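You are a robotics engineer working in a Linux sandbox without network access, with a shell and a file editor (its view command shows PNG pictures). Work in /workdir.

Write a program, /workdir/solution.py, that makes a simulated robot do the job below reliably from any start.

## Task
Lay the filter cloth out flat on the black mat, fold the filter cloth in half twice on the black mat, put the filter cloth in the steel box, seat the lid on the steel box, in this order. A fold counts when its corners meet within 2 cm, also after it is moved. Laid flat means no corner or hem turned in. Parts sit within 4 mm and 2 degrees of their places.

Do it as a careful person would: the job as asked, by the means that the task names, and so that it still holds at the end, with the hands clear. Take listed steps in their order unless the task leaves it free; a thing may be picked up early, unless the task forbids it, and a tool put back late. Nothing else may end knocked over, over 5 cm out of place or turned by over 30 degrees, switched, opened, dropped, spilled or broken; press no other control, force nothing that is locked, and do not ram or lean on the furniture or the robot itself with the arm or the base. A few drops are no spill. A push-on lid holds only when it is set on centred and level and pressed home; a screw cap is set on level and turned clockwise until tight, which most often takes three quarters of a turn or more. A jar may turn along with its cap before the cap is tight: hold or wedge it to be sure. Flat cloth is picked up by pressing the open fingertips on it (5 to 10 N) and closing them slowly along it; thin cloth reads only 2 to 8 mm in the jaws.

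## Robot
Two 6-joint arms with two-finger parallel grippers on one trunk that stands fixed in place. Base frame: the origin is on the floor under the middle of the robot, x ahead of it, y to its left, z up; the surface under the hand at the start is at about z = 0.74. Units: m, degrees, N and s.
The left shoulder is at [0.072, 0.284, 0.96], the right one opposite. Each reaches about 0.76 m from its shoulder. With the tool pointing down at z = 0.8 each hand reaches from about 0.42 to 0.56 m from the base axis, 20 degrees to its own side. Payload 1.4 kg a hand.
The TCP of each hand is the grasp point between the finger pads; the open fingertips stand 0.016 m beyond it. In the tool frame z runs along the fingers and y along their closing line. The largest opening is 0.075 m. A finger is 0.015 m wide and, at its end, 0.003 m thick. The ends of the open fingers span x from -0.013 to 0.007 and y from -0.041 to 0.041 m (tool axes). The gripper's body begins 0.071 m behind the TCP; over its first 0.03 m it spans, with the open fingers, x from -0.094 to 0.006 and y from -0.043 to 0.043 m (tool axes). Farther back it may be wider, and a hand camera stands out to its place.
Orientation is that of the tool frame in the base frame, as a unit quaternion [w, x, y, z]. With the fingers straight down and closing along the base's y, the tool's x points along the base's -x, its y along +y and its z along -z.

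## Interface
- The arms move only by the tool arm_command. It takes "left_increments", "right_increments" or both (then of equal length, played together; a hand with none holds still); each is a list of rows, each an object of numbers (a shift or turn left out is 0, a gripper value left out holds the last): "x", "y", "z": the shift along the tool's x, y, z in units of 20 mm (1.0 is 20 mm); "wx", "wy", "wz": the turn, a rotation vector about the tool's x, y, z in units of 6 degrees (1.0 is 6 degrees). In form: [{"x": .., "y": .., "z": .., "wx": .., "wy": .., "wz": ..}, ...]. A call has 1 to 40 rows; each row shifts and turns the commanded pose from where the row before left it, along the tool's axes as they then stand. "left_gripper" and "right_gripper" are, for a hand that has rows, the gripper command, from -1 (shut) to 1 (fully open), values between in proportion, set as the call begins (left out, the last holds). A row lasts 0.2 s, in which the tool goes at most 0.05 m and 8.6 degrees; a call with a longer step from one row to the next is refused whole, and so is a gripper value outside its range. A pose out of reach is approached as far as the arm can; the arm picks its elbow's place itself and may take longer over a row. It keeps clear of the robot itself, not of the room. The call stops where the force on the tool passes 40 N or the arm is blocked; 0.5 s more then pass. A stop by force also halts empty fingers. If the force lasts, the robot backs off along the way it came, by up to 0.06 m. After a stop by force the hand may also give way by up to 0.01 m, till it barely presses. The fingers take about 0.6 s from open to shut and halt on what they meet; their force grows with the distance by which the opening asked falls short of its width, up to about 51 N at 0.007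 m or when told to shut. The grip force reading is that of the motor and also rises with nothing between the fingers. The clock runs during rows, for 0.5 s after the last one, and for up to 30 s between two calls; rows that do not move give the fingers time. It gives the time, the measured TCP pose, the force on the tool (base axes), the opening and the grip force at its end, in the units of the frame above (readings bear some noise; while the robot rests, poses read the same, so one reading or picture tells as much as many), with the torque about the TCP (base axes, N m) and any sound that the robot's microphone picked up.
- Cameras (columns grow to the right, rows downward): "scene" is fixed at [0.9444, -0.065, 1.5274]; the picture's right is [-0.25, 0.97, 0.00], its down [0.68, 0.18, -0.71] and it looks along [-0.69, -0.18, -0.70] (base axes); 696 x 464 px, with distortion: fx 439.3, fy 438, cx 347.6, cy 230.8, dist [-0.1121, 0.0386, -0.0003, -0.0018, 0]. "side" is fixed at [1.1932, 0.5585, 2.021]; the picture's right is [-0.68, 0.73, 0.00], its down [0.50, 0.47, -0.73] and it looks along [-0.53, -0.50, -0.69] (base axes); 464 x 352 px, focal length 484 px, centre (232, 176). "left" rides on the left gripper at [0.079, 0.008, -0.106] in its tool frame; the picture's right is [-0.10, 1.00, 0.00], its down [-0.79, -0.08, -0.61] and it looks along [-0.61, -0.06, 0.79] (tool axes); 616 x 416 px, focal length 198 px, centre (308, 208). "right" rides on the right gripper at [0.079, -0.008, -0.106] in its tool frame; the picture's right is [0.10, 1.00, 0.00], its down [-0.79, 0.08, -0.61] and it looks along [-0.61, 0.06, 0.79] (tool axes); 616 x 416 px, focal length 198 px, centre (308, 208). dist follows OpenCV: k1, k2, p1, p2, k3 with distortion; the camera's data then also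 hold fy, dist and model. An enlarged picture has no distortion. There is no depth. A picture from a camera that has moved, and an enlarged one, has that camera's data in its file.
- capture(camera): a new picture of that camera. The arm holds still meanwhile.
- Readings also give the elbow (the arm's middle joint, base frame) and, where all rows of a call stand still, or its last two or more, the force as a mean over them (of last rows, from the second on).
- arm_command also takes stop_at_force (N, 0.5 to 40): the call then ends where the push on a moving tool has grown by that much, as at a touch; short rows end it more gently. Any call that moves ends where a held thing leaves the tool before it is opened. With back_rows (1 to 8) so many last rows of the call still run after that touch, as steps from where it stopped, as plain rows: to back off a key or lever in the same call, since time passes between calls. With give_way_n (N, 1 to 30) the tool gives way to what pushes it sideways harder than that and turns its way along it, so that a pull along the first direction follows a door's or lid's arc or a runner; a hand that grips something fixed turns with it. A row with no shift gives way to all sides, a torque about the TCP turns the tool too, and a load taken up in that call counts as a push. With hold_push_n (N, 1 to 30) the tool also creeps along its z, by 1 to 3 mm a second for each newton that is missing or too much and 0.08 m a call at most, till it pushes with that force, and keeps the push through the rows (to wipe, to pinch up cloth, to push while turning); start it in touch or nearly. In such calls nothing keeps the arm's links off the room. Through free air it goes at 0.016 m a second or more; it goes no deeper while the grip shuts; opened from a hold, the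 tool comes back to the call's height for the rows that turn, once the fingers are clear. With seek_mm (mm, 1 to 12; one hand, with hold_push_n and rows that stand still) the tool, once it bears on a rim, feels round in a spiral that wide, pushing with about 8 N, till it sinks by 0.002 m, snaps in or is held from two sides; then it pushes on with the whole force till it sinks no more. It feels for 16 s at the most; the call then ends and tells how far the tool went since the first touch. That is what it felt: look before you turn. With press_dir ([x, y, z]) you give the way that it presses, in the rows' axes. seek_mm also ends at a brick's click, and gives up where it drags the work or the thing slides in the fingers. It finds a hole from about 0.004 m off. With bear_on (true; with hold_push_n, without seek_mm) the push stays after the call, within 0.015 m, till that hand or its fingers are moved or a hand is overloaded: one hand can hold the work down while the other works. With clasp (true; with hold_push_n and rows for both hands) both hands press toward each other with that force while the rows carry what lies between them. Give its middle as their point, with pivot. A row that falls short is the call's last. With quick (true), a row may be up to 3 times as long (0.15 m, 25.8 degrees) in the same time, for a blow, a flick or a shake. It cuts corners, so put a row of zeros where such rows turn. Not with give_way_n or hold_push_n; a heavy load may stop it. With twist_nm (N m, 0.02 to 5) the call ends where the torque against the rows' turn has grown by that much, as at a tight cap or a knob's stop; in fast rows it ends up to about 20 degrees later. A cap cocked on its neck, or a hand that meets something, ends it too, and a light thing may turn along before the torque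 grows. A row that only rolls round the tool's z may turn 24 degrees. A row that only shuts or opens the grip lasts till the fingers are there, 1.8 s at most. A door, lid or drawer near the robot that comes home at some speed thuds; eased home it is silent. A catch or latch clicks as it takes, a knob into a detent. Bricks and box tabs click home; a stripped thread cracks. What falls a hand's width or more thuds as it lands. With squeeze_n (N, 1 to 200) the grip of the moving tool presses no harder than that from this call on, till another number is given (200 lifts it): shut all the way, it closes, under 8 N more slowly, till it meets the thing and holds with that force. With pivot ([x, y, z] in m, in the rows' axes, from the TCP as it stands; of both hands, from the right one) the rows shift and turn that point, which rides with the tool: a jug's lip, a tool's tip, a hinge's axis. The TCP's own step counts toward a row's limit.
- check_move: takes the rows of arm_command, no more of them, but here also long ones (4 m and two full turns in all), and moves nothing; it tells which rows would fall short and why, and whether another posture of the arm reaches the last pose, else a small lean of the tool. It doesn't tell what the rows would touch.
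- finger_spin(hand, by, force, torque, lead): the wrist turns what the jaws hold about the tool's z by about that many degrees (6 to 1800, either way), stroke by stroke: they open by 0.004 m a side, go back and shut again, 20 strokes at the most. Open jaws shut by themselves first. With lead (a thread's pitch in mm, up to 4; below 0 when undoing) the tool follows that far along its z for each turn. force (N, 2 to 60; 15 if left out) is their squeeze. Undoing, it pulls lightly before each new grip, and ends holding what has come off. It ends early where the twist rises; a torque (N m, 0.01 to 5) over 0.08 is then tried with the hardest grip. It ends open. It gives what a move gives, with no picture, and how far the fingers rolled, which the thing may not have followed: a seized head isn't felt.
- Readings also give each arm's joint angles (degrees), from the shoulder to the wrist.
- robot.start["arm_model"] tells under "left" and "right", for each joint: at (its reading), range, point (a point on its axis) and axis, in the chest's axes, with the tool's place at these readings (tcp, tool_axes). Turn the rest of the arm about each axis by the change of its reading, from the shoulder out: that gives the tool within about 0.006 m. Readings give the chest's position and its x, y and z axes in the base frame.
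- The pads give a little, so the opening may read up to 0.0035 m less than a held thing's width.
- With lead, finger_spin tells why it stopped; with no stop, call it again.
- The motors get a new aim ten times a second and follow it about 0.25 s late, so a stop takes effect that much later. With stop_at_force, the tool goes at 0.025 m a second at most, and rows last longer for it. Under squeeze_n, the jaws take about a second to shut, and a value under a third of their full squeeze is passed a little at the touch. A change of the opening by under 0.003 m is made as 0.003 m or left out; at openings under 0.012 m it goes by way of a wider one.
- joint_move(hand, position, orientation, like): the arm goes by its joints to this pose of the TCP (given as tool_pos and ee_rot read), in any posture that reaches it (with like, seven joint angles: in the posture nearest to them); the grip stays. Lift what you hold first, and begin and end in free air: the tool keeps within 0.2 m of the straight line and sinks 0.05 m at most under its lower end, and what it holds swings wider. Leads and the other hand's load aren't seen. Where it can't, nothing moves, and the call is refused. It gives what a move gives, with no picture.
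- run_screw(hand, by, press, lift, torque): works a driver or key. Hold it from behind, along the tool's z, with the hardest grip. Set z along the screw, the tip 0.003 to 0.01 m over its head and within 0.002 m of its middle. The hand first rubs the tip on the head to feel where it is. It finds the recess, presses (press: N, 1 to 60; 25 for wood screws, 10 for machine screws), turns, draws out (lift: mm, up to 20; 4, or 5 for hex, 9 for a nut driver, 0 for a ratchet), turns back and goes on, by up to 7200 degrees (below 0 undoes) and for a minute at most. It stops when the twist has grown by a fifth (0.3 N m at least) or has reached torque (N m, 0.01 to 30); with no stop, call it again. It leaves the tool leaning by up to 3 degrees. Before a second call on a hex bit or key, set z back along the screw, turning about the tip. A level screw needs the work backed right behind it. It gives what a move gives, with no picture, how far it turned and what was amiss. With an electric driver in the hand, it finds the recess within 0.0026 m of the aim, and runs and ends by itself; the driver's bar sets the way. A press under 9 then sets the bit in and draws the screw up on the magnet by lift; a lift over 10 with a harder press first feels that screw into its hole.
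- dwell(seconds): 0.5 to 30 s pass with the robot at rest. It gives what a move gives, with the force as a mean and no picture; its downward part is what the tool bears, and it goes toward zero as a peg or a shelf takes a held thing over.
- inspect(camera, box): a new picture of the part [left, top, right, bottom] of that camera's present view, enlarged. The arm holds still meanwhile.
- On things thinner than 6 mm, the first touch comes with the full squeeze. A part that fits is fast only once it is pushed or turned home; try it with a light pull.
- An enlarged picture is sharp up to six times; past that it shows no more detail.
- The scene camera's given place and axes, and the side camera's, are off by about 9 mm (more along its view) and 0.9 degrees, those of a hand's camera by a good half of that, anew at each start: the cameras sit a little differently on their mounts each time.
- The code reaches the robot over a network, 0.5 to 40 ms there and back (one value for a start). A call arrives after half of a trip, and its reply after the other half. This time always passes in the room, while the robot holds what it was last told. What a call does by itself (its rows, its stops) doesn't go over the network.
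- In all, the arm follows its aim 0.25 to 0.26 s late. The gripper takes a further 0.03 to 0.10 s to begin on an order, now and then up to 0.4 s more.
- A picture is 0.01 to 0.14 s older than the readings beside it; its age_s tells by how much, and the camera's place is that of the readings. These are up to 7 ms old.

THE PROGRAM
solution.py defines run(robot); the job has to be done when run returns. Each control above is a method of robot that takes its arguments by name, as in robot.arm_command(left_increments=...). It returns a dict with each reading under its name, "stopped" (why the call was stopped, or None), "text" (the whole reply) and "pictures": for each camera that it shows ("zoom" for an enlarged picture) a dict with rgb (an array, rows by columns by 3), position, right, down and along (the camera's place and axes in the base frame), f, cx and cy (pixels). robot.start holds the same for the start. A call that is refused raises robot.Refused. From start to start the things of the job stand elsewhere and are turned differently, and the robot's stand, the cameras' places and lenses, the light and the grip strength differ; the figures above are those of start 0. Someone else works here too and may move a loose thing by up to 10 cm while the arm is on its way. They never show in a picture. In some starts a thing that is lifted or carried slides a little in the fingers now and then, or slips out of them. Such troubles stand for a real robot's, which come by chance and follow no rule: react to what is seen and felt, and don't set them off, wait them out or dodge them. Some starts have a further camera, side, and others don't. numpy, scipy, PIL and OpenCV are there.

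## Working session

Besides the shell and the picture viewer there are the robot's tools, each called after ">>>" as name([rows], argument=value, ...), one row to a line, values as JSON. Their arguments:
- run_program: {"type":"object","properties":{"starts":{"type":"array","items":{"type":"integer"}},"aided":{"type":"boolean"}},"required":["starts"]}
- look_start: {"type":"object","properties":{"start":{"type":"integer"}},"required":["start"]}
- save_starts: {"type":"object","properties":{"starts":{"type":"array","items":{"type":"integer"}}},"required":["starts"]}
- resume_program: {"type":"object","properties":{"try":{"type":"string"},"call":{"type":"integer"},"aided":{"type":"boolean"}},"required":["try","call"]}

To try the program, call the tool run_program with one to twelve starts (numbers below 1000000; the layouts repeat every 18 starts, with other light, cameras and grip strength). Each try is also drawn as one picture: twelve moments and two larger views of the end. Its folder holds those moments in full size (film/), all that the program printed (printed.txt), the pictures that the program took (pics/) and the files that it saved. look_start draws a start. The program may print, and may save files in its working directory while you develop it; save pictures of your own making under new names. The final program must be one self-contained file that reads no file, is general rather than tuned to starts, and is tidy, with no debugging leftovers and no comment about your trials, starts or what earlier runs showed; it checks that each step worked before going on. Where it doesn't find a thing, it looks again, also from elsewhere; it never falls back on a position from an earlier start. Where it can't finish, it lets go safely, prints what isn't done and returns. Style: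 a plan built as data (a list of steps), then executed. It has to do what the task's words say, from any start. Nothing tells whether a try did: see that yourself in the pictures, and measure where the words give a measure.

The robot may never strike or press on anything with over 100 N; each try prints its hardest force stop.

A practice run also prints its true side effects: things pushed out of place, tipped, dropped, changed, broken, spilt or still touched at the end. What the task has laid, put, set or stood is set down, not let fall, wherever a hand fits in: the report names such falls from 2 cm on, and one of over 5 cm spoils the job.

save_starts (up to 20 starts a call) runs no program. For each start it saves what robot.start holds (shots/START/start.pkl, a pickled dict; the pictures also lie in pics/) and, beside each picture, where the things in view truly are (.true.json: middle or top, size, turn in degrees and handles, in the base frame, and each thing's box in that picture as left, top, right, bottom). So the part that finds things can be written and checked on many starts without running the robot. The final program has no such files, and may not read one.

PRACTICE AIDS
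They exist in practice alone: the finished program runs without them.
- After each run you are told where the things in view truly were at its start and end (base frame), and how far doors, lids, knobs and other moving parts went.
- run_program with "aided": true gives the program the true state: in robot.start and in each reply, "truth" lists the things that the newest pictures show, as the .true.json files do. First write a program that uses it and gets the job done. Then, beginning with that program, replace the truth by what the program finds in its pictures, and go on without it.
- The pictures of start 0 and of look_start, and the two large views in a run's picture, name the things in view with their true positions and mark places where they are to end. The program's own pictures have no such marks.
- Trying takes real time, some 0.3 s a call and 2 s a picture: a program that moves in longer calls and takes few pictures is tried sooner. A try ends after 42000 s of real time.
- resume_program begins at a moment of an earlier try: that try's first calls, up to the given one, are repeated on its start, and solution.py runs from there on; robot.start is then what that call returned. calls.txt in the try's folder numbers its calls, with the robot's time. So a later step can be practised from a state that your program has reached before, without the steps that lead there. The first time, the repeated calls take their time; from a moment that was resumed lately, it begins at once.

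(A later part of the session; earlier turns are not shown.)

```bash
cd /workdir; cat src/a_geometry.py src/b_pictures.py src/d_motion.py
```

```text
"""Spread a filter cloth on the mat, fold it twice, box it and seat the lid.

Lengths are in metres and angles in radians. Places are held in the mat frame:
the origin is on the floor under the mat's middle, x points to the wall, y to the left.
"""
import re
from collections import Counter, namedtuple
from contextlib import suppress
from functools import cached_property
from itertools import permutations

import cv2
import numpy as np
from scipy.interpolate import interp1d
from scipy.ndimage import gaussian_filter1d, map_coordinates, minimum_filter1d
from scipy.optimize import least_squares
from scipy.spatial.transform import Rotation

rad = np.radians
norm = np.linalg.norm

MAT_Z = 0.742
MAT_HALF = np.array([0.215, 0.200])
TABLE_SIDES = np.array([0.364, 0.455, 0.245, 0.465])
SIDE_NORMALS = np.array([[1., 0, 0], [0, 1, 0], [-1, 0, 0], [0, -1, 0]])
UP = np.array([0., 0, 1])


class Failed(Exception):
    """A step cannot be finished."""


# ---------------------------------------------------------------- geometry

def turn(vector):
    return cv2.Rodrigues(np.asarray(vector, float))[0]


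def turn_vector(matrix):
    return Rotation.from_matrix(matrix).as_rotvec()


def about_z(angle):
    return turn([0, 0, angle])


def unit(vector):
    vector = np.asarray(vector, float)
    return vector / np.maximum(norm(vector, axis=-1, keepdims=True), 1e-12)


def heading(vector):
    return np.arctan2(vector[1], vector[0])


def direction(angle):
    return np.array([np.cos(angle), np.sin(angle)])


def left_of(vector):
    return np.stack([-vector[..., 1], vector[..., 0]], -1)


def wrap(angle, period=2 * np.pi):
    return (angle + period / 2) % period - period / 2


def at(xy, height=0.0):
    """The point at this height over the mat's surface."""
    return np.array([xy[0], xy[1], MAT_Z + height])


class Square:
    """A square block: its middle, the heading of one side, half its side, and the height and slope of its top."""

    def __init__(self, middle, yaw, half, height=0.0, slope=(0.0, 0.0)):
        self.middle, self.yaw, self.half, self.height = np.array(middle[:2]), wrap(yaw, np.pi / 2), half, height
        self.slope = np.array(slope)

    def top(self, xy):
        """The points of its top's plane over these places."""
        return np.concatenate([xy, MAT_Z + self.height + (xy - self.middle) @ self.slope[:, None]], -1)

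    def local(self, points):
        return (np.asarray(points)[..., :2] - self.middle) @ about_z(self.yaw)[:2, :2]

    def corners(self):
        return self.middle + self.half * np.array([[1, 1], [-1, 1], [-1, -1], [1, -1]]) @ about_z(-self.yaw)[:2, :2]

    def outside(self, points):
        """How far the points lie outside the square, seen from above; negative inside."""
        beyond = np.abs(self.local(points)) - self.half
        return norm(np.maximum(beyond, 0), axis=-1) + np.minimum(beyond.max(-1), 0)

    def gaps(self, balls):
        """How far each ball (x, y, z, radius) is from the walls."""
        return np.hypot(self.outside(balls), np.maximum(balls[:, 2] - MAT_Z - self.height, 0)) - balls[:, 3]


# ---------------------------------------------------------------- arm kinematics

SHOULDER_OFFSET, UPPER_ARM, FOREARM, FOREARM_BEND, WRIST_LINK = 0.02, 0.264, 0.25224, rad(13.76), 0.074
WRIST_TO_TCP = np.array([0.044, 0, 0.1663])
TCP_TO_TIP = np.array([-0.001, 0, 0.0185])
FINGERS_DOWN = np.diag([-1., 1, -1])
JOINT_LOW = rad([-140, -80, 26, -84, -80, -113])
JOINT_HIGH = rad([140, 112, 168, 84, 80, 113])


def chain(q):
    """Elbow, wrist pitch joint, wrist centre, TCP and tool axes, from the arm's foot."""
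    swing = about_z(q[0])
    elbow = np.array([SHOULDER_OFFSET + UPPER_ARM * np.sin(q[1]), 0, UPPER_ARM * np.cos(q[1])])
    slope = q[1] + q[2] - FOREARM_BEND
    joint = elbow + FOREARM * np.array([np.sin(slope), 0, np.cos(slope)])
    pitch = swing @ turn([0, q[1] + q[2] + q[3] - np.pi, 0])
    axes = pitch @ turn([q[4], 0, 0]) @ about_z(q[5]) @ FINGERS_DOWN
    wrist = swing @ joint - WRIST_LINK * pitch[:, 2]
    return swing @ elbow, swing @ joint, wrist, wrist + axes @ WRIST_TO_TCP, axes


def solve_chain(tcp, axes):
    """Joint angles for a TCP pose; the elbow angle goes negative where it is too far."""
    wrist = tcp - axes @ WRIST_TO_TCP
    swing = heading(wrist)
    local = about_z(-swing) @ axes @ FINGERS_DOWN
    pitch = np.arctan2(local[0, 2], local[2, 2])
    side = -np.arcsin(np.clip(local[1, 2], -1, 1))
    roll = np.arctan2(local[1, 0], local[1, 1])
    out = np.hypot(*wrist[:2]) + WRIST_LINK * np.sin(pitch) - SHOULDER_OFFSET
    high = wrist[2] + WRIST_LINK * np.cos(pitch)
    cosine = (out ** 2 + high ** 2 - UPPER_ARM ** 2 - FOREARM ** 2) / (2 * UPPER_ARM * FOREARM)
    bend = np.arccos(np.clip(cosine, -1, 1))
    lift = np.arctan2(out, high) - np.arctan2(FOREARM * np.sin(bend), UPPER_ARM + FOREARM * np.cos(bend))
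    elbow = bend + FOREARM_BEND - max(cosine - 1, 0)
    return np.array([swing, lift, elbow, pitch + np.pi - lift - elbow, side, roll])


def stiction(q):
    """How far each joint trails its aim; the shoulder's friction grows with its load."""
    return rad([0.44, max(0.85 + 0.9 * np.sin(q[1]), 0.6), 1.1, 1.25, 1.05, 0.95])


def joint_room(q):
    """The smallest distance of any joint from the end of its working range."""
    return min((q - JOINT_LOW).min(), (JOINT_HIGH - q).min())


# ---------------------------------------------------------------- pictures

WOOD_TINT = np.array([0.225, 0.33])
CLOTH_TINT = np.array([0.06, 0.18])
GRIPPER_TINT = np.array([0.035, 0.035])
GRIPPER_OUTLINE = np.array([[-0.36, -0.22], [-0.86, 0.40], [-0.62, 0.85], [-0.45, 1.1], [0.45, 1.1],
                            [0.62, 0.85], [0.86, 0.40], [0.36, -0.22]])


class View:
    """One picture with its lens and its camera's pose in the mat frame."""

    def __init__(self, camera, data):
        self.camera, self.rgb = camera, data['rgb']
        self.focal = np.array([data['f'], data.get('fy', data['f'])])
        self.centre = np.array([data['cx'], data['cy']])
        self.lens = np.array(data.get('dist', np.zeros(5)), float)
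        self.read_place = np.array(data['position'], float)
        self.read_axes = Rotation.from_matrix(np.column_stack([data['right'], data['down'], data['along']])).as_matrix()
        self.place, self.axes = self.read_place, self.read_axes
        self.white = np.zeros(2)
        self.q, self.hidden = None, np.zeros(self.rgb.shape[:2], bool)
        self.logs = np.log(cv2.GaussianBlur(self.rgb.astype(np.float32), (0, 0), 0.8) + 4)

    def project(self, points, pose=None):
        place, axes = pose or (self.place, self.axes)
        local = (np.asarray(points, float) - place) @ axes
        flat = local[..., :2] / np.maximum(local[..., 2:], 1e-3)
        if self.lens.any():
            k1, k2, p1, p2, k3 = self.lens
            x, y = flat[..., 0], flat[..., 1]
            r2 = np.minimum(x * x + y * y, 2.0)
            gain = 1 + k1 * r2 + k2 * r2 ** 2 + k3 * r2 ** 3
            flat = np.stack([x * gain + 2 * p1 * x * y + p2 * (r2 + 2 * x * x),
                             y * gain + p1 * (r2 + 2 * y * y) + 2 * p2 * x * y], -1)
        return flat * self.focal + self.centre

    def rays(self, pixels):
        pixels = np.asarray(pixels, float)
        flat = (pixels - self.centre) / self.focal
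        if self.lens.any():
            flat = cv2.undistortPoints(flat.reshape(-1, 1, 2), np.eye(3), self.lens).reshape(flat.shape)
        return unit(np.concatenate([flat, np.ones_like(flat[..., :1])], -1) @ self.axes.T)

    def on_plane(self, pixels, z=MAT_Z):
        rays = self.rays(pixels)
        return self.place + rays * (z - self.place[2]) / np.minimum(rays[..., 2:], -1e-3)

    def inside(self, pixels, margin=1):
        height, width = self.rgb.shape[:2]
        return ((pixels > margin) & (pixels < np.array([width, height]) - margin)).all(-1)

    def sample(self, image, pixels):
        return map_coordinates(image, [pixels[..., 1] - 0.5, pixels[..., 0] - 0.5], order=1, mode='nearest')

    def tint(self):
        """Log colour ratios red/green and green/blue, free of the camera's colour cast."""
        return self.logs[..., :2] - self.logs[..., 1:] - self.white.astype(np.float32)

    def wood(self):
        tint = self.tint()
        return (tint[..., 0] > 0.145) & (tint[..., 1] > 0.22) & (tint[..., 0] < 0.36) & (tint[..., 1] < 0.5)

    def grey(self):
        return (np.abs(self.tint() - 0.015) < 0.085).all(-1)

    def clear_of_gripper(self):
        """False where a hand camera may see its own gripper."""
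        mask = np.ones(self.rgb.shape[:2], np.uint8)
        if self.q is not None:
            cv2.fillPoly(mask, [np.int32(GRIPPER_OUTLINE * self.focal + self.centre)], 0)
        return mask > 0


class Grid:
    """A raster on a level plane; rows run along x and columns along y."""

    def __init__(self, low, high, step):
        self.low, self.step = np.array(low, float), step
        self.xy = np.stack(np.meshgrid(*[np.arange(a, b, step) for a, b in zip(low, high)], indexing='ij'), -1)

    def cell(self, xy):
        return (np.asarray(xy)[..., :2] - self.low) / self.step

    def place(self, cell):
        return self.low + np.asarray(cell) * self.step

    def draw(self, view, image, z=MAT_Z, outside=0.0):
        """The image as it would look from straight above, were all of it at height z."""
        points = np.concatenate([self.xy, np.full_like(self.xy[..., :1], z)], -1)
        pixels = (view.project(points) - 0.5).astype(np.float32)
        return cv2.remap(image.astype(np.float32), pixels[..., 0], pixels[..., 1], cv2.INTER_LINEAR,
                         borderValue=(outside,) * 3)

    def read(self, image, xy):
        cell = self.cell(xy)
        return map_coordinates(image.astype(np.float32), [cell[..., 0], cell[..., 1]], order=1, mode='nearest')


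def find_mat(view):
    """The mat's middle and turn in the base frame, and the camera's colour cast."""
    grid = Grid((-0.5, -1.2), (1.4, 1.0), 0.01)
    tints = grid.draw(view, view.tint(), outside=-9)[45:135, 50:180].reshape(-1, 2)
    counts, a, b = np.histogram2d(*tints.T, bins=30, range=[[0.05, 0.45], [0.15, 0.55]])
    i, j = np.unravel_index(cv2.GaussianBlur(counts, (0, 0), 1).argmax(), counts.shape)
    view.white = view.white + np.array([a[i:i + 2].mean(), b[j:j + 2].mean()]) - WOOD_TINT
    wood = view.wood()
    dark = view.grey() & (view.logs[..., 1] < np.median(view.logs[..., 1][wood]) - 0.4)
    wood, dark = grid.draw(view, wood), grid.draw(view, dark)
    best = (-np.inf,)
    for angle in rad(np.arange(-80, 81, 2.5)):
        xy = Grid((-0.62, -0.62), (0.625, 0.625), 0.01).xy @ about_z(angle)[:2, :2]
        beyond = (xy @ SIDE_NORMALS[:, :2].T - TABLE_SIDES).max(-1)
        mat = (np.abs(xy) < MAT_HALF).all(-1)
        wood_shape = ((beyond < 0) & ~mat) * 1.0 - 2.0 * mat - 1.0 * ((beyond > 0.02) & (beyond < 0.08))
        score = (cv2.matchTemplate(wood, np.float32(wood_shape), cv2.TM_CCORR)
                 + cv2.matchTemplate(dark, np.float32(mat), cv2.TM_CCORR))
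        cell = np.unravel_index(score.argmax(), score.shape)
        if score[cell] > best[0]:
            best = (score[cell], grid.place(np.array(cell) + 62), angle)
    if best[0] < 2000:
        return None
    return best[1], best[2]


def measure_white(view):
    """Set the view's colour cast from what it shows of the mat and the table; False if too little."""
    xy = Grid((-0.24, -0.45), (0.35, 0.45), 0.01).xy.reshape(-1, 2)
    pixels = view.project(np.c_[xy, np.full(len(xy), MAT_Z)])
    seen = view.inside(pixels)
    xy, (columns, rows) = xy[seen], pixels[seen].astype(int).T
    tint, clear = view.tint()[rows, columns], view.clear_of_gripper()[rows, columns]
    on_mat = (np.abs(xy) < MAT_HALF - 0.02).all(1) & view.grey()[rows, columns] & clear
    on_wood = (np.abs(xy) > MAT_HALF + 0.02).any(1) & view.wood()[rows, columns]
    casts = np.vstack([tint[on_mat], tint[on_wood] - WOOD_TINT])
    if len(casts) < 150:
        return False
    view.white = view.white + np.median(casts, 0)
    return True


def find_sides(view, reach, table):
    """Points on the sides of the mat (0-3) and the table (4-7), each with its pixel and normal."""
    redness = np.exp(view.logs[..., 0] - view.white[0]) - np.exp(view.logs[..., 2] + view.white[1])
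    wood, grey = view.wood().astype(np.float32), view.grey().astype(np.float32)
    clear = view.clear_of_gripper().astype(np.float32)
    steps = np.arange(-reach - 4, reach + 4.1, 0.5)
    found = []
    for side in range(8):
        sides, z = (np.tile(MAT_HALF, 2), MAT_Z) if side < 4 else (table, MAT_Z - 0.002)
        outward, along = SIDE_NORMALS[side % 4], SIDE_NORMALS[(side + 1) % 4]
        if side >= 4 and view.place @ outward > sides[side % 4] - 0.01:
            continue
        spots = np.linspace(0.015 - sides[(side + 3) % 4], sides[(side + 1) % 4] - 0.015, 32)
        points = outward * sides[side % 4] + spots[:, None] * along + z * UP
        pixels = view.project(points)
        normals = left_of(unit(view.project(points + 1e-3 * along) - pixels))
        to_wood = view.project(points + 1e-3 * outward * (1 if side < 4 else -1)) - pixels
        normals *= np.sign((to_wood * normals).sum(1))[:, None]
        lines = pixels[:, None] + steps[:, None] * normals[:, None]
        value, is_wood, is_grey, usable = (view.sample(image, lines) for image in (redness, wood, grey, clear))
        usable = usable * view.inside(lines)
        fit = is_wood[:, 14:] * is_grey[:, :-14] * usable[:, 14:] * usable[:, :-14]
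        rise = (value[:, 8:-6] - value[:, 6:-8]) * (fit > 0.7) / (1 + (steps[7:-7] / reach) ** 2)
        for i in np.flatnonzero((rise.max(1) > 2) & ((points - view.place) @ view.axes[:, 2] > 0.05)):
            k = rise[i].argmax() + 7
            ramp = value[i, k - 5:k + 6]
            if ramp[-1] - ramp[0] > 15:
                offset = steps[k - 5] + 0.5 * (((ramp[-1] - ramp) / (ramp[-1] - ramp[0])).sum() - 0.5)
                found.append(np.r_[side, points[i], pixels[i] + offset * normals[i], normals[i]])
    return np.array(found).reshape(-1, 8)


# ---------------------------------------------------------------- motion

JOINT_SIGNS = {'left': np.array([-1, 1, 1, 1, 1, 1]), 'right': np.array([1, 1, 1, 1, -1, -1])}
JOINT_STIFFNESS = np.array([80., 80, 80, 10, 10, 10])
JOINT_EASE = np.array([1, 1, 1, 0.5, 0.3, 0.3])
OPEN = 0.075
ROW_TIME = 0.2
GRIPPER_BALLS = np.array([[-0.044, 0, -0.12, 0.04], [-0.066, 0, -0.085, 0.045], [-0.022, 0, -0.085, 0.045],
                          [0.04, 0, -0.105, 0.014], [0.085, 0, -0.112, 0.021], [-0.02, 0, -0.045, 0.032],
                          [-0.008, 0, -0.015, 0.02], [-0.003, 0, 0.005, 0.012]])
PLATE = np.array([[-0.09, -0.432, 0.795], [0.161, 0.432, 0.858]])
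PLATE_MARGINS = np.array([0.017, 0.015, 0.017, 0.017, 0.034, 0.035, 0.015, 0.016, 0.038, 0.038, 0.048])
ARM_GAP = 0.02


def grip_axes(facing, tilt=0.0, tilt_heading=None):
    """Tool axes with the camera looking along facing, and the fingers tilted toward tilt_heading."""
< truncated lines 339-430 >
        motor = wrist + 0.055 * np.cross(about_z(q[0])[:, 1], unit(joint - wrist))
        centres = np.vstack([np.linspace(0 * elbow, elbow, 6), np.linspace(elbow, joint, 6), wrist, motor,
                             tcp + GRIPPER_BALLS[:, :3] @ axes.T])
        foot, lean = self.survey.foot_pose(self.name)
        return np.c_[foot + centres @ lean.T, np.r_[np.full(14, 0.042), GRIPPER_BALLS[:, 3]]]

    def fingers(self, q, opening):
        """Balls that cover the fingers at this opening."""
        tip, axes = self.pose(q)
        return np.array([np.r_[tip + axes @ [x, side * (opening / 2 + y), z], radius] for side in (1, -1)
                         for x, y, z, radius in ((0, 0, -0.006, 0.008), (-0.004, 0.002, -0.024, 0.012),
                                                 (-0.01, 0.004, -0.045, 0.018))])

    def bearing(self, force, q=None):
        """The joint offsets with which the fingertips exert this force."""
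        return tip_jacobian(self.q if q is None else q).T @ (self.survey.stand()[1].T @ force) / JOINT_STIFFNESS

    def aims_along(self, path, load):
        """Joint aims that make the sticking joints follow the path, bear the hand's burden and end with this load."""
        usual = stiction(self.q)
        lead = np.clip(self.aim - self.q - self.load - self.support, -1.8 * usual, 1.8 * usual)
        ways = first_ways = np.sign(lead)
        surplus = np.maximum(np.abs(lead) - usual, -rad(0.15)) * (np.abs(lead) > 0.6 * usual) * (not self.load.any())
        driven, last, aims = np.zeros(6, bool), self.q, []
        for k, q in enumerate(path):
            moves, presses = np.abs(q - last) > rad(0.1), np.abs(load) > 0.5 * usual
            ways = np.where(presses, np.sign(load), np.where(moves, np.sign(q - last), ways))
            driven, last = driven | moves | presses, np.where(moves, q, last)
            kept = (ways == first_ways) * (np.abs(q - self.q) < rad(15)) * ~presses
            lead = lead + driven * np.clip(ways * (stiction(q) + kept * surplus) - lead, -rad(1.6), rad(1.6))
            share = min((k + 1) / max(len(path) - 1, 1), 1)
            self.support = self.bearing(self.burden * UP, q) if self.burden else np.zeros(6)
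            aims.append(q + lead + self.support + self.load + share * (load - self.load))
        return aims


def row_between(before, after):
    """The row that leads from one set of joint angles to another."""
    (tcp, axes), (next_tcp, next_axes) = chain(before)[3:], chain(after)[3:]
    numbers = np.r_[axes.T @ (next_tcp - tcp) / 0.02, turn_vector(axes.T @ next_axes) / rad(6)]
    return dict(zip(('x', 'y', 'z', 'wx', 'wy', 'wz'), numbers.tolist()))


def row_length(before, after):
    """That row's share of the longest step allowed."""
    numbers = list(row_between(before, after).values())
    return max(norm(numbers[:3]) * 0.02 / 0.049, norm(numbers[3:]) * 6 / 8.4)


def short_steps(before, after):
    """The way between two sets of joint angles for each hand, cut into steps that a row can make."""
    parts = int(np.ceil(max(row_length(a, b) for a, b in zip(before, after))))
    if parts <= 1:
        return [after]
    stops = np.linspace(before, after, parts + 1)
    return [step for a, b in zip(stops, stops[1:]) for step in short_steps(a, b)]


def paced(path):
    """The path (steps by hands by joints), slowed where it is fast and eased in and out."""
    lengths = np.array([max(max(row_length(a, b) for a, b in zip(before, after)), np.abs(after - before).max() / rad(13))
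                        for before, after in zip(path, path[1:])])
    gone = np.cumsum(lengths) - lengths / 2
    allowed = np.minimum(np.sqrt(0.04 + np.minimum(0.5 * gone, 0.22 * (lengths.sum() - gone))), 0.86)
    times = np.r_[0, np.cumsum(np.maximum(lengths / allowed, 1))]
    return interp1d(times, path, axis=0)(np.linspace(0, times[-1], int(np.ceil(times[-1] - 0.01)) + 1))


class Rig:
    """Both arms and all cameras."""

    def __init__(self, robot, survey):
        self.robot, self.survey, self.obstacles, self.time = robot, survey, {}, 0.0
        self.left, self.right = self.hands = [Hand(name, survey, robot.start, self.obstacles) for name in HANDS]

    def other(self, hand):
        return self.right if hand is self.left else self.left

    def hidden(self, view):
        """Where the robot may stand between the camera and the table."""
        mask = np.uint8(~view.clear_of_gripper())
        shift, swing = self.survey.stand()
        plate = np.array([[x, y, z] for x in np.linspace(*PLATE[:, 0], 3) for y in np.linspace(*PLATE[:, 1], 9)
                          for z in PLATE[:, 2]]) @ swing.T + shift
        plate = plate[(plate - view.place) @ view.axes[:, 2] > 0.05]
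        if len(plate):
            cv2.fillConvexPoly(mask, cv2.convexHull(np.int32(view.project(plate))), 1)
        for hand in self.hands:
            for ball in hand.balls()[:0 if hand.name == view.camera else None]:
                depth = (ball[:3] - view.place) @ view.axes[:, 2]
                if depth > 0.1:
                    radius = (ball[3] + 0.022) * view.focal[0] * norm(ball[:3] - view.place) / depth ** 2
                    cv2.circle(mask, tuple(int(n) for n in view.project(ball[:3])), int(radius), 1, -1)
        return mask > 0

    def read(self, reply):
        for hand in self.hands:
            hand.read(reply)
        self.time = reply['time_s']
        return reply

    def anchor(self, hand):
        """Make the pose where the hand is its commanded pose, which is unknown after a row fell short."""
        q = hand.q.copy()
        tcp, axes = chain(q)[3:]
        angles = np.degrees(q * JOINT_SIGNS[hand.name]) + [0, 0, 0, 0, 90, 0]
        with suppress(self.robot.Refused):
            self.read(self.robot.joint_move(hand=hand.name, position=(self.survey.foot[hand.name] + tcp).tolist(),
                                            orientation=np.roll(Rotation.from_matrix(axes).as_quat(), 1).tolist(),
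                                            like=np.insert(angles, 2, 0).tolist()))
            hand.aim, hand.astray = q, False
        note('anchor', hand.name, not hand.astray)

    def command(self, steps, **arguments):
        """One call that leads the hands' aims through these steps; its reply, and the number of rows that ran."""
        for hand, aims in steps.items():
            arguments[hand.name + '_increments'] = [row_between(a, b) for a, b in zip([hand.aim] + aims, aims)]
        reply = self.read(self.robot.arm_command(**arguments))
        short = dict(re.findall(r'(\w+) hand out of reach.*?row (\d+)', reply['text'])) if len(steps) == 2 else {}
        count = min([len(aims)] + [int(row) for row in short.values()])
        for hand, aims in steps.items():
            hand.aim, hand.astray = aims[count - 1], hand.astray or hand.name in short
            if reply['stopped']:
                hand.aim, hand.goal, hand.astray = hand.q.copy(), hand.q.copy(), False
                hand.load, hand.support = np.zeros(6), np.zeros(6)
            if hand.astray and hand.tip[2] > MAT_Z + 0.025:
                self.anchor(hand)
        return reply, count

    def set_jaws(self, openings):
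        for hand, opening in openings.items():
            hand.opening = opening
        return {hand.name + '_gripper': float(2 * opening / OPEN - 1) for hand, opening in openings.items()}

    def play(self, paths, openings=None, loads=None, **options):
        """Run joint paths of equal length; False if the robot stopped short of their end."""
        hands, aims = list(paths), []
        path = paced(np.stack([[hand.q] + list(paths[hand]) for hand in hands], 1))
        for k, hand in enumerate(hands):
            load = (loads or {}).get(hand, np.zeros(6))
            aims.append(hand.aims_along(list(path[1:, k]) + [path[-1, k]], load))
            hand.goal, hand.load = path[-1, k], load
        steps = [np.array([hand.aim for hand in hands])]
        for step in np.stack(aims, 1):
            steps += short_steps(steps[-1], step)
        steps, jaws, setbacks = steps[1:], self.set_jaws(openings or {}), 0
        while steps:
            chunk = (short_steps(np.array([hand.aim for hand in hands]), steps[0]) + steps[1:])
            reply, count = self.command({hand: [step[k] for step in chunk[:40]] for k, hand in enumerate(hands)},
                                        **jaws, **options)
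            setbacks += count < len(chunk[:40])
            if reply['stopped'] or 'meet the other arm' in reply['text'] or setbacks > 3:
                return False
            steps, jaws = chunk[count:], {}
        return True

    def skirt(self, before, after, depth=3):
        """The step from one set of joint angles to the next, with more stops where it would cut close by something."""
        middle = {hand: (before[hand] + q) / 2 for hand, q in after.items()}
        cutting = [hand for hand, q in middle.items() if hand.crowding(q).max() > 0.007]
        if not cutting or not depth:
            return [after]
        for hand in cutting:
            place = (hand.pose(before[hand])[0] + hand.pose(after[hand])[0]) / 2
            middle[hand] = hand.reach(place, hand.pose(middle[hand])[1], middle[hand])
        if any(hand.crowding(middle[hand]).max() > 0.007 for hand in cutting):
            return [after]
        return self.skirt(before, middle, depth - 1) + self.skirt(middle, after, depth - 1)

    def trace(self, routes, speed, rows=1, arcs=False):
        """Joint paths that lead the fingertips in step through lists of joint angles, straight or round the shoulder."""
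        steps = [{hand: hand.q for hand in routes}]
        stops = {hand: [(hand.pose(q)[0], q) for q in [hand.q] + route] for hand, route in routes.items()}
        for k in range(len(next(iter(routes.values())))):
            legs = {hand: stop[k] + stop[k + 1] for hand, stop in stops.items()}
            count = max(max(norm(end - tip) / (speed * ROW_TIME), np.abs(end_q - q).max() / rad(12))
                        for tip, q, end, end_q in legs.values())
            for share in np.linspace(0, 1, max(int(np.ceil(count)), rows) + 1)[1:]:
                step = {}
                for hand, (tip, q, end, end_q) in legs.items():
                    place = tip + share * (end - tip)
                    if arcs:
                        radii = norm(np.array([tip, end])[:, :2] - hand.foot[:2], axis=1)
                        place[:2] = hand.foot[:2] + np.interp(share, [0, 1], radii) * direction(hand.outward(place))
                    step[hand] = hand.shifted(q + share * (end_q - q), place)
                    if share < 1 and hand.crowding(step[hand]).max() > 0.003:
                        step[hand] = hand.reach(place, hand.pose(step[hand])[1], step[hand])
                steps += self.skirt(steps[-1], step)
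        return {hand: [step[hand] for step in steps[1:]] for hand in routes}

    def line(self, routes, speed=0.2, rows=1, **extras):
        return self.play(self.trace(routes, speed, rows), **extras)

    def swing(self, goals, **extras):
        """Go to these joint angles by the shortest way."""
        count = int(max(np.abs(q - hand.q).max() / rad(12) for hand, q in goals.items())) + 2
        return self.play({hand: np.linspace(hand.q, q, count)[1:] for hand, q in goals.items()}, **extras)

    def travel(self, goals, **extras):
        """Go through free air to these joint angles, one hand waiting for the other where they would meet."""
        paths = self.trace({hand: [q] for hand, q in goals.items()}, 0.25, arcs=True)
        count = len(next(iter(paths.values())))
        balls = [[hand.balls(q) for q in [hand.q] + paths.get(hand, [hand.q] * count)] for hand in self.hands]

        def steps(wait):
            return np.clip(np.arange(count + abs(wait) + 1)[:, None] - np.maximum([wait, -wait], 0), 0, count)

        def gap(wait):
            return min(gap_between(balls[0][i], balls[1][j]) for i, j in steps(wait))

        wait = max((0, -count // 2, count // 2, -count, count), key=lambda wait: min(gap(wait), ARM_GAP))
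        return self.play({hand: [([hand.q] + paths[hand])[k] for k in ks[1:]]
                          for hand, ks in zip(self.hands, steps(wait).T) if hand in goals}, **extras)

    def settle(self, hands, within=0.003, tries=2):
        """Nudge the joints until the fingertips rest where they were last sent."""
        for _ in range(tries):
            astray = [hand for hand in hands if norm(hand.tip - hand.pose(hand.goal)[0]) > within]
            if astray:
                self.play({hand: [hand.goal] for hand in astray})

    def grip(self, openings, rows=2, **options):
        """Set the fingers' openings while the arms keep their aim."""
        self.command({hand: [hand.aim] * rows for hand in openings}, **self.set_jaws(openings), **options)

    def rest(self, seconds):
        self.read(self.robot.dwell(seconds=seconds))

    def look(self, camera):
        """A new picture; that of a hand camera is fitted to the mat."""
        for pause in (0, 1.0):
            if pause:
                self.rest(pause)
            view = self.survey.view(camera, self.robot.capture(camera=camera)['pictures'][camera])
            view.registered = camera not in HANDS or self.survey.register(view)
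            if view.registered:
                break
        view.hidden = self.hidden(view)
        return view

    def glance(self, hand):
        """A new picture of a hand's camera, placed by the arm's readings alone."""
        return self.survey.view(hand.name, self.robot.capture(camera=hand.name)['pictures'][hand.name])

    def zoom(self, view, points, margin=0.0):
        """An enlarged picture, from where the view was taken, of the part round these points."""
        spots = np.array([point + margin * np.array([x, y, 0]) for point in points for x in (-1, 1) for y in (-1, 1)])
        pixels, size = view.project(spots), np.array(view.rgb.shape[1::-1])
        span = size * np.clip((np.ptp(pixels, axis=0) / size).max(), 1 / 6, 1)
        corner = np.clip((pixels.min(0) + pixels.max(0) - span) / 2, 0, size - span)
        box = [int(n) for n in np.r_[corner, corner + span]]
        close = self.survey.view(view.camera, self.robot.inspect(camera=view.camera, box=box)['pictures']['zoom'])
        close.place, close.axes = view.place, view.axes
        close.hidden = self.hidden(close)
        return close

    def fixed_views(self, points, margin=0.0):
        """Enlarged pictures of these points from the cameras that stand in the room."""
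        return [self.zoom(self.survey.view(*start), points, margin) for start in self.survey.fixed.items()]

    def close_views(self, hands, points, margin):
        """Enlarged pictures of these points from the cameras in the room and those of these hands."""
        return self.fixed_views(points, margin) + [self.zoom(self.look(hand.name), points, margin) for hand in hands]
```

```bash
cd /workdir; sed -n 15,115p src/d_motion.py; cat src/e_setup.py
```

```text
ARM_GAP = 0.02


def grip_axes(facing, tilt=0.0, tilt_heading=None):
    """Tool axes with the camera looking along facing, and the fingers tilted toward tilt_heading."""
    toward = facing if tilt_heading is None else tilt_heading
    return turn(-tilt * np.r_[left_of(direction(toward)), 0]) @ about_z(facing) @ FINGERS_DOWN


def gap_between(balls, others):
    return (norm(balls[:, None, :3] - others[:, :3], axis=2) - balls[:, 3:] - others[:, 3]).min()


def tip_jacobian(q):
    def tip(angles):
        tcp, axes = chain(angles)[3:]
        return tcp + axes @ TCP_TO_TIP
    return np.array([(tip(q + 1e-4 * e) - tip(q)) / 1e-4 for e in np.eye(6)]).T


class Hand:
    """One arm, addressed by the true pose of the point between its fingertips."""

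    def __init__(self, name, survey, start, obstacles):
        self.name, self.survey, self.obstacles = name, survey, obstacles
        self.read(start)
        self.aim = self.q.copy()
        self.goal = self.q.copy()
        self.load, self.support, self.burden = np.zeros(6), np.zeros(6), 0.0
        self.opening, self.astray = OPEN, False

    def read(self, reply):
        angles = np.array(reply[self.name + '_joint angles'])[[0, 1, 3, 4, 5, 6]]
        self.q = rad(angles - [0, 0, 0, 0, 90, 0]) * JOINT_SIGNS[self.name]
        self.width = reply[self.name + '_grip_width']
        self.force = self.survey.stand()[1] @ reply[self.name + '_wrist_force']

    @property
    def foot(self):
        return self.survey.foot_pose(self.name)[0]

    def pose(self, q=None):
        tcp, axes = self.survey.tool_pose(self.name, self.q if q is None else q)
        return tcp + axes @ TCP_TO_TIP, axes

    @property
    def tip(self):
        return self.pose()[0]

    def joints(self, tip, axes):
        return self.survey.joints_for(self.name, tip - axes @ TCP_TO_TIP, axes)

    def crowding(self, q):
        """How far each part of the hand intrudes on the room kept round the robot, the table and the things on it."""
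        balls = self.balls(q)[-11:]
        shift, swing = self.survey.stand()
        centres = (balls[:, :3] - shift) @ swing
        gaps = [norm(centres - np.clip(centres, *PLATE), axis=1) - balls[:, 3] - PLATE_MARGINS,
                norm(balls[3:, :2] - self.foot[:2], axis=1) - balls[3:, 3] - 0.07,
                balls[:-3, 2] - balls[:-3, 3] - MAT_Z - 0.015]
        gaps += [thing.gaps(balls[:-2]) - 0.013 for thing in self.obstacles.values()]
        return np.maximum(-np.concatenate(gaps), 0)

    def can_take(self, q, intrusion=0.0):
        return joint_room(q) > rad(2) and self.crowding(q).max() <= intrusion

    def reach(self, tip, axes, guess=None, hinge=None):
        """Joint angles that put the fingertips there, the axes turned as little as need be, and that about the hinge."""
        def misfit(q):
            place, actual = self.pose(q)
            error = turn_vector(actual @ axes.T)
            error = error if hinge is None else error - 0.7 * (error @ hinge) * hinge
            return np.r_[(place - tip) / 0.0005, error / rad(10), self.crowding(q) / 0.001]

        low, high = JOINT_LOW + rad(2), JOINT_HIGH - rad(2)
        q = self.joints(tip, axes)
        guess = q if guess is None else guess
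        if self.can_take(q) and abs(q[5] - guess[5]) < np.pi:
            return q
        return least_squares(misfit, np.clip(guess, low + 0.01, high - 0.01), bounds=(low, high), ftol=1e-3,
                             max_nfev=60).x

    def shifted(self, q, tip):
        """Joint angles near these that bring the fingertips to this place nearby."""
        for _ in range(3):
            slopes = self.survey.foot_pose(self.name)[1] @ tip_jacobian(q) * JOINT_EASE
            step = slopes.T @ np.linalg.solve(slopes @ slopes.T + 1e-4 * np.eye(3), tip - self.pose(q)[0])
            q = np.clip(q + JOINT_EASE * step, JOINT_LOW - rad(2), JOINT_HIGH + rad(2))
        return q

    def outward(self, xy):
        return heading(np.asarray(xy)[:2] - self.foot[:2])

    def balls(self, q=None):
        """Balls (x, y, z, radius) that cover the arm; the last eight are the hand."""
        q = (self.q if q is None else q) + self.survey.x[self.survey.part[self.name]][:6]
        elbow, joint, wrist, tcp, axes = chain(q)
        motor = wrist + 0.055 * np.cross(about_z(q[0])[:, 1], unit(joint - wrist))
        centres = np.vstack([np.linspace(0 * elbow, elbow, 6), np.linspace(elbow, joint, 6), wrist, motor,
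                             tcp + GRIPPER_BALLS[:, :3] @ axes.T])
        foot, lean = self.survey.foot_pose(self.name)


# ---------------------------------------------------------------- getting ready

def start_survey(robot):
    """Find the mat and fit the fixed cameras to it."""
    pictures = dict(robot.start['pictures'])
    fixed = [name for name in ('scene', 'side') if name in pictures]
    for camera in fixed * 3:
        view = View(camera, pictures[camera])
        mat = find_mat(view)
        if mat is not None:
            break
        pictures[camera] = robot.capture(camera=camera)['pictures'][camera]
    else:
        raise Failed('the mat is not in view')
    survey = Survey(robot.start, *mat)
    survey.white[camera] = view.white
    for camera in fixed:
        view = survey.view(camera, pictures[camera])
        measure_white(view)
        survey.register(view)
        measure_white(view)
        survey.white[camera] = view.white
        survey.fixed[camera] = pictures[camera]
    return survey


def survey_poses(hand):
    """Poses high over the table from which the hand's camera sees the sides of the mat."""
    middle = hand.outward((0, 0))
    inward = -1 if hand.name == 'left' else 1
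    poses = []
    for swing, reach, height, tilt, roll in ((-18, 0.33, 0.27, 8, 25), (-12, 0.42, 0.20, 12, -20),
                                             (-25, 0.47, 0.16, 20, 60), (-22, 0.40, 0.25, 42, 0)):
        way = middle + inward * rad(swing)
        poses.append(hand.reach(at(hand.foot[:2] + reach * direction(way), height),
                                grip_axes(way + inward * rad(roll), rad(tilt), way)))
    return poses


def learn_arms(rig):
    """Show each hand's camera the mat from several poses."""
    views = {hand: [] for hand in rig.hands}
    for poses in zip(*[survey_poses(hand) for hand in rig.hands]):
        rig.swing(dict(zip(rig.hands, poses)))
        for hand in rig.hands:
            view = rig.look(hand.name)
            if view.registered and measure_white(view):
                rig.survey.white[hand.name] = view.white
            views[hand].append(view)
    for hand in rig.hands:
        rig.survey.register_fingers(hand.name, views[hand])
```

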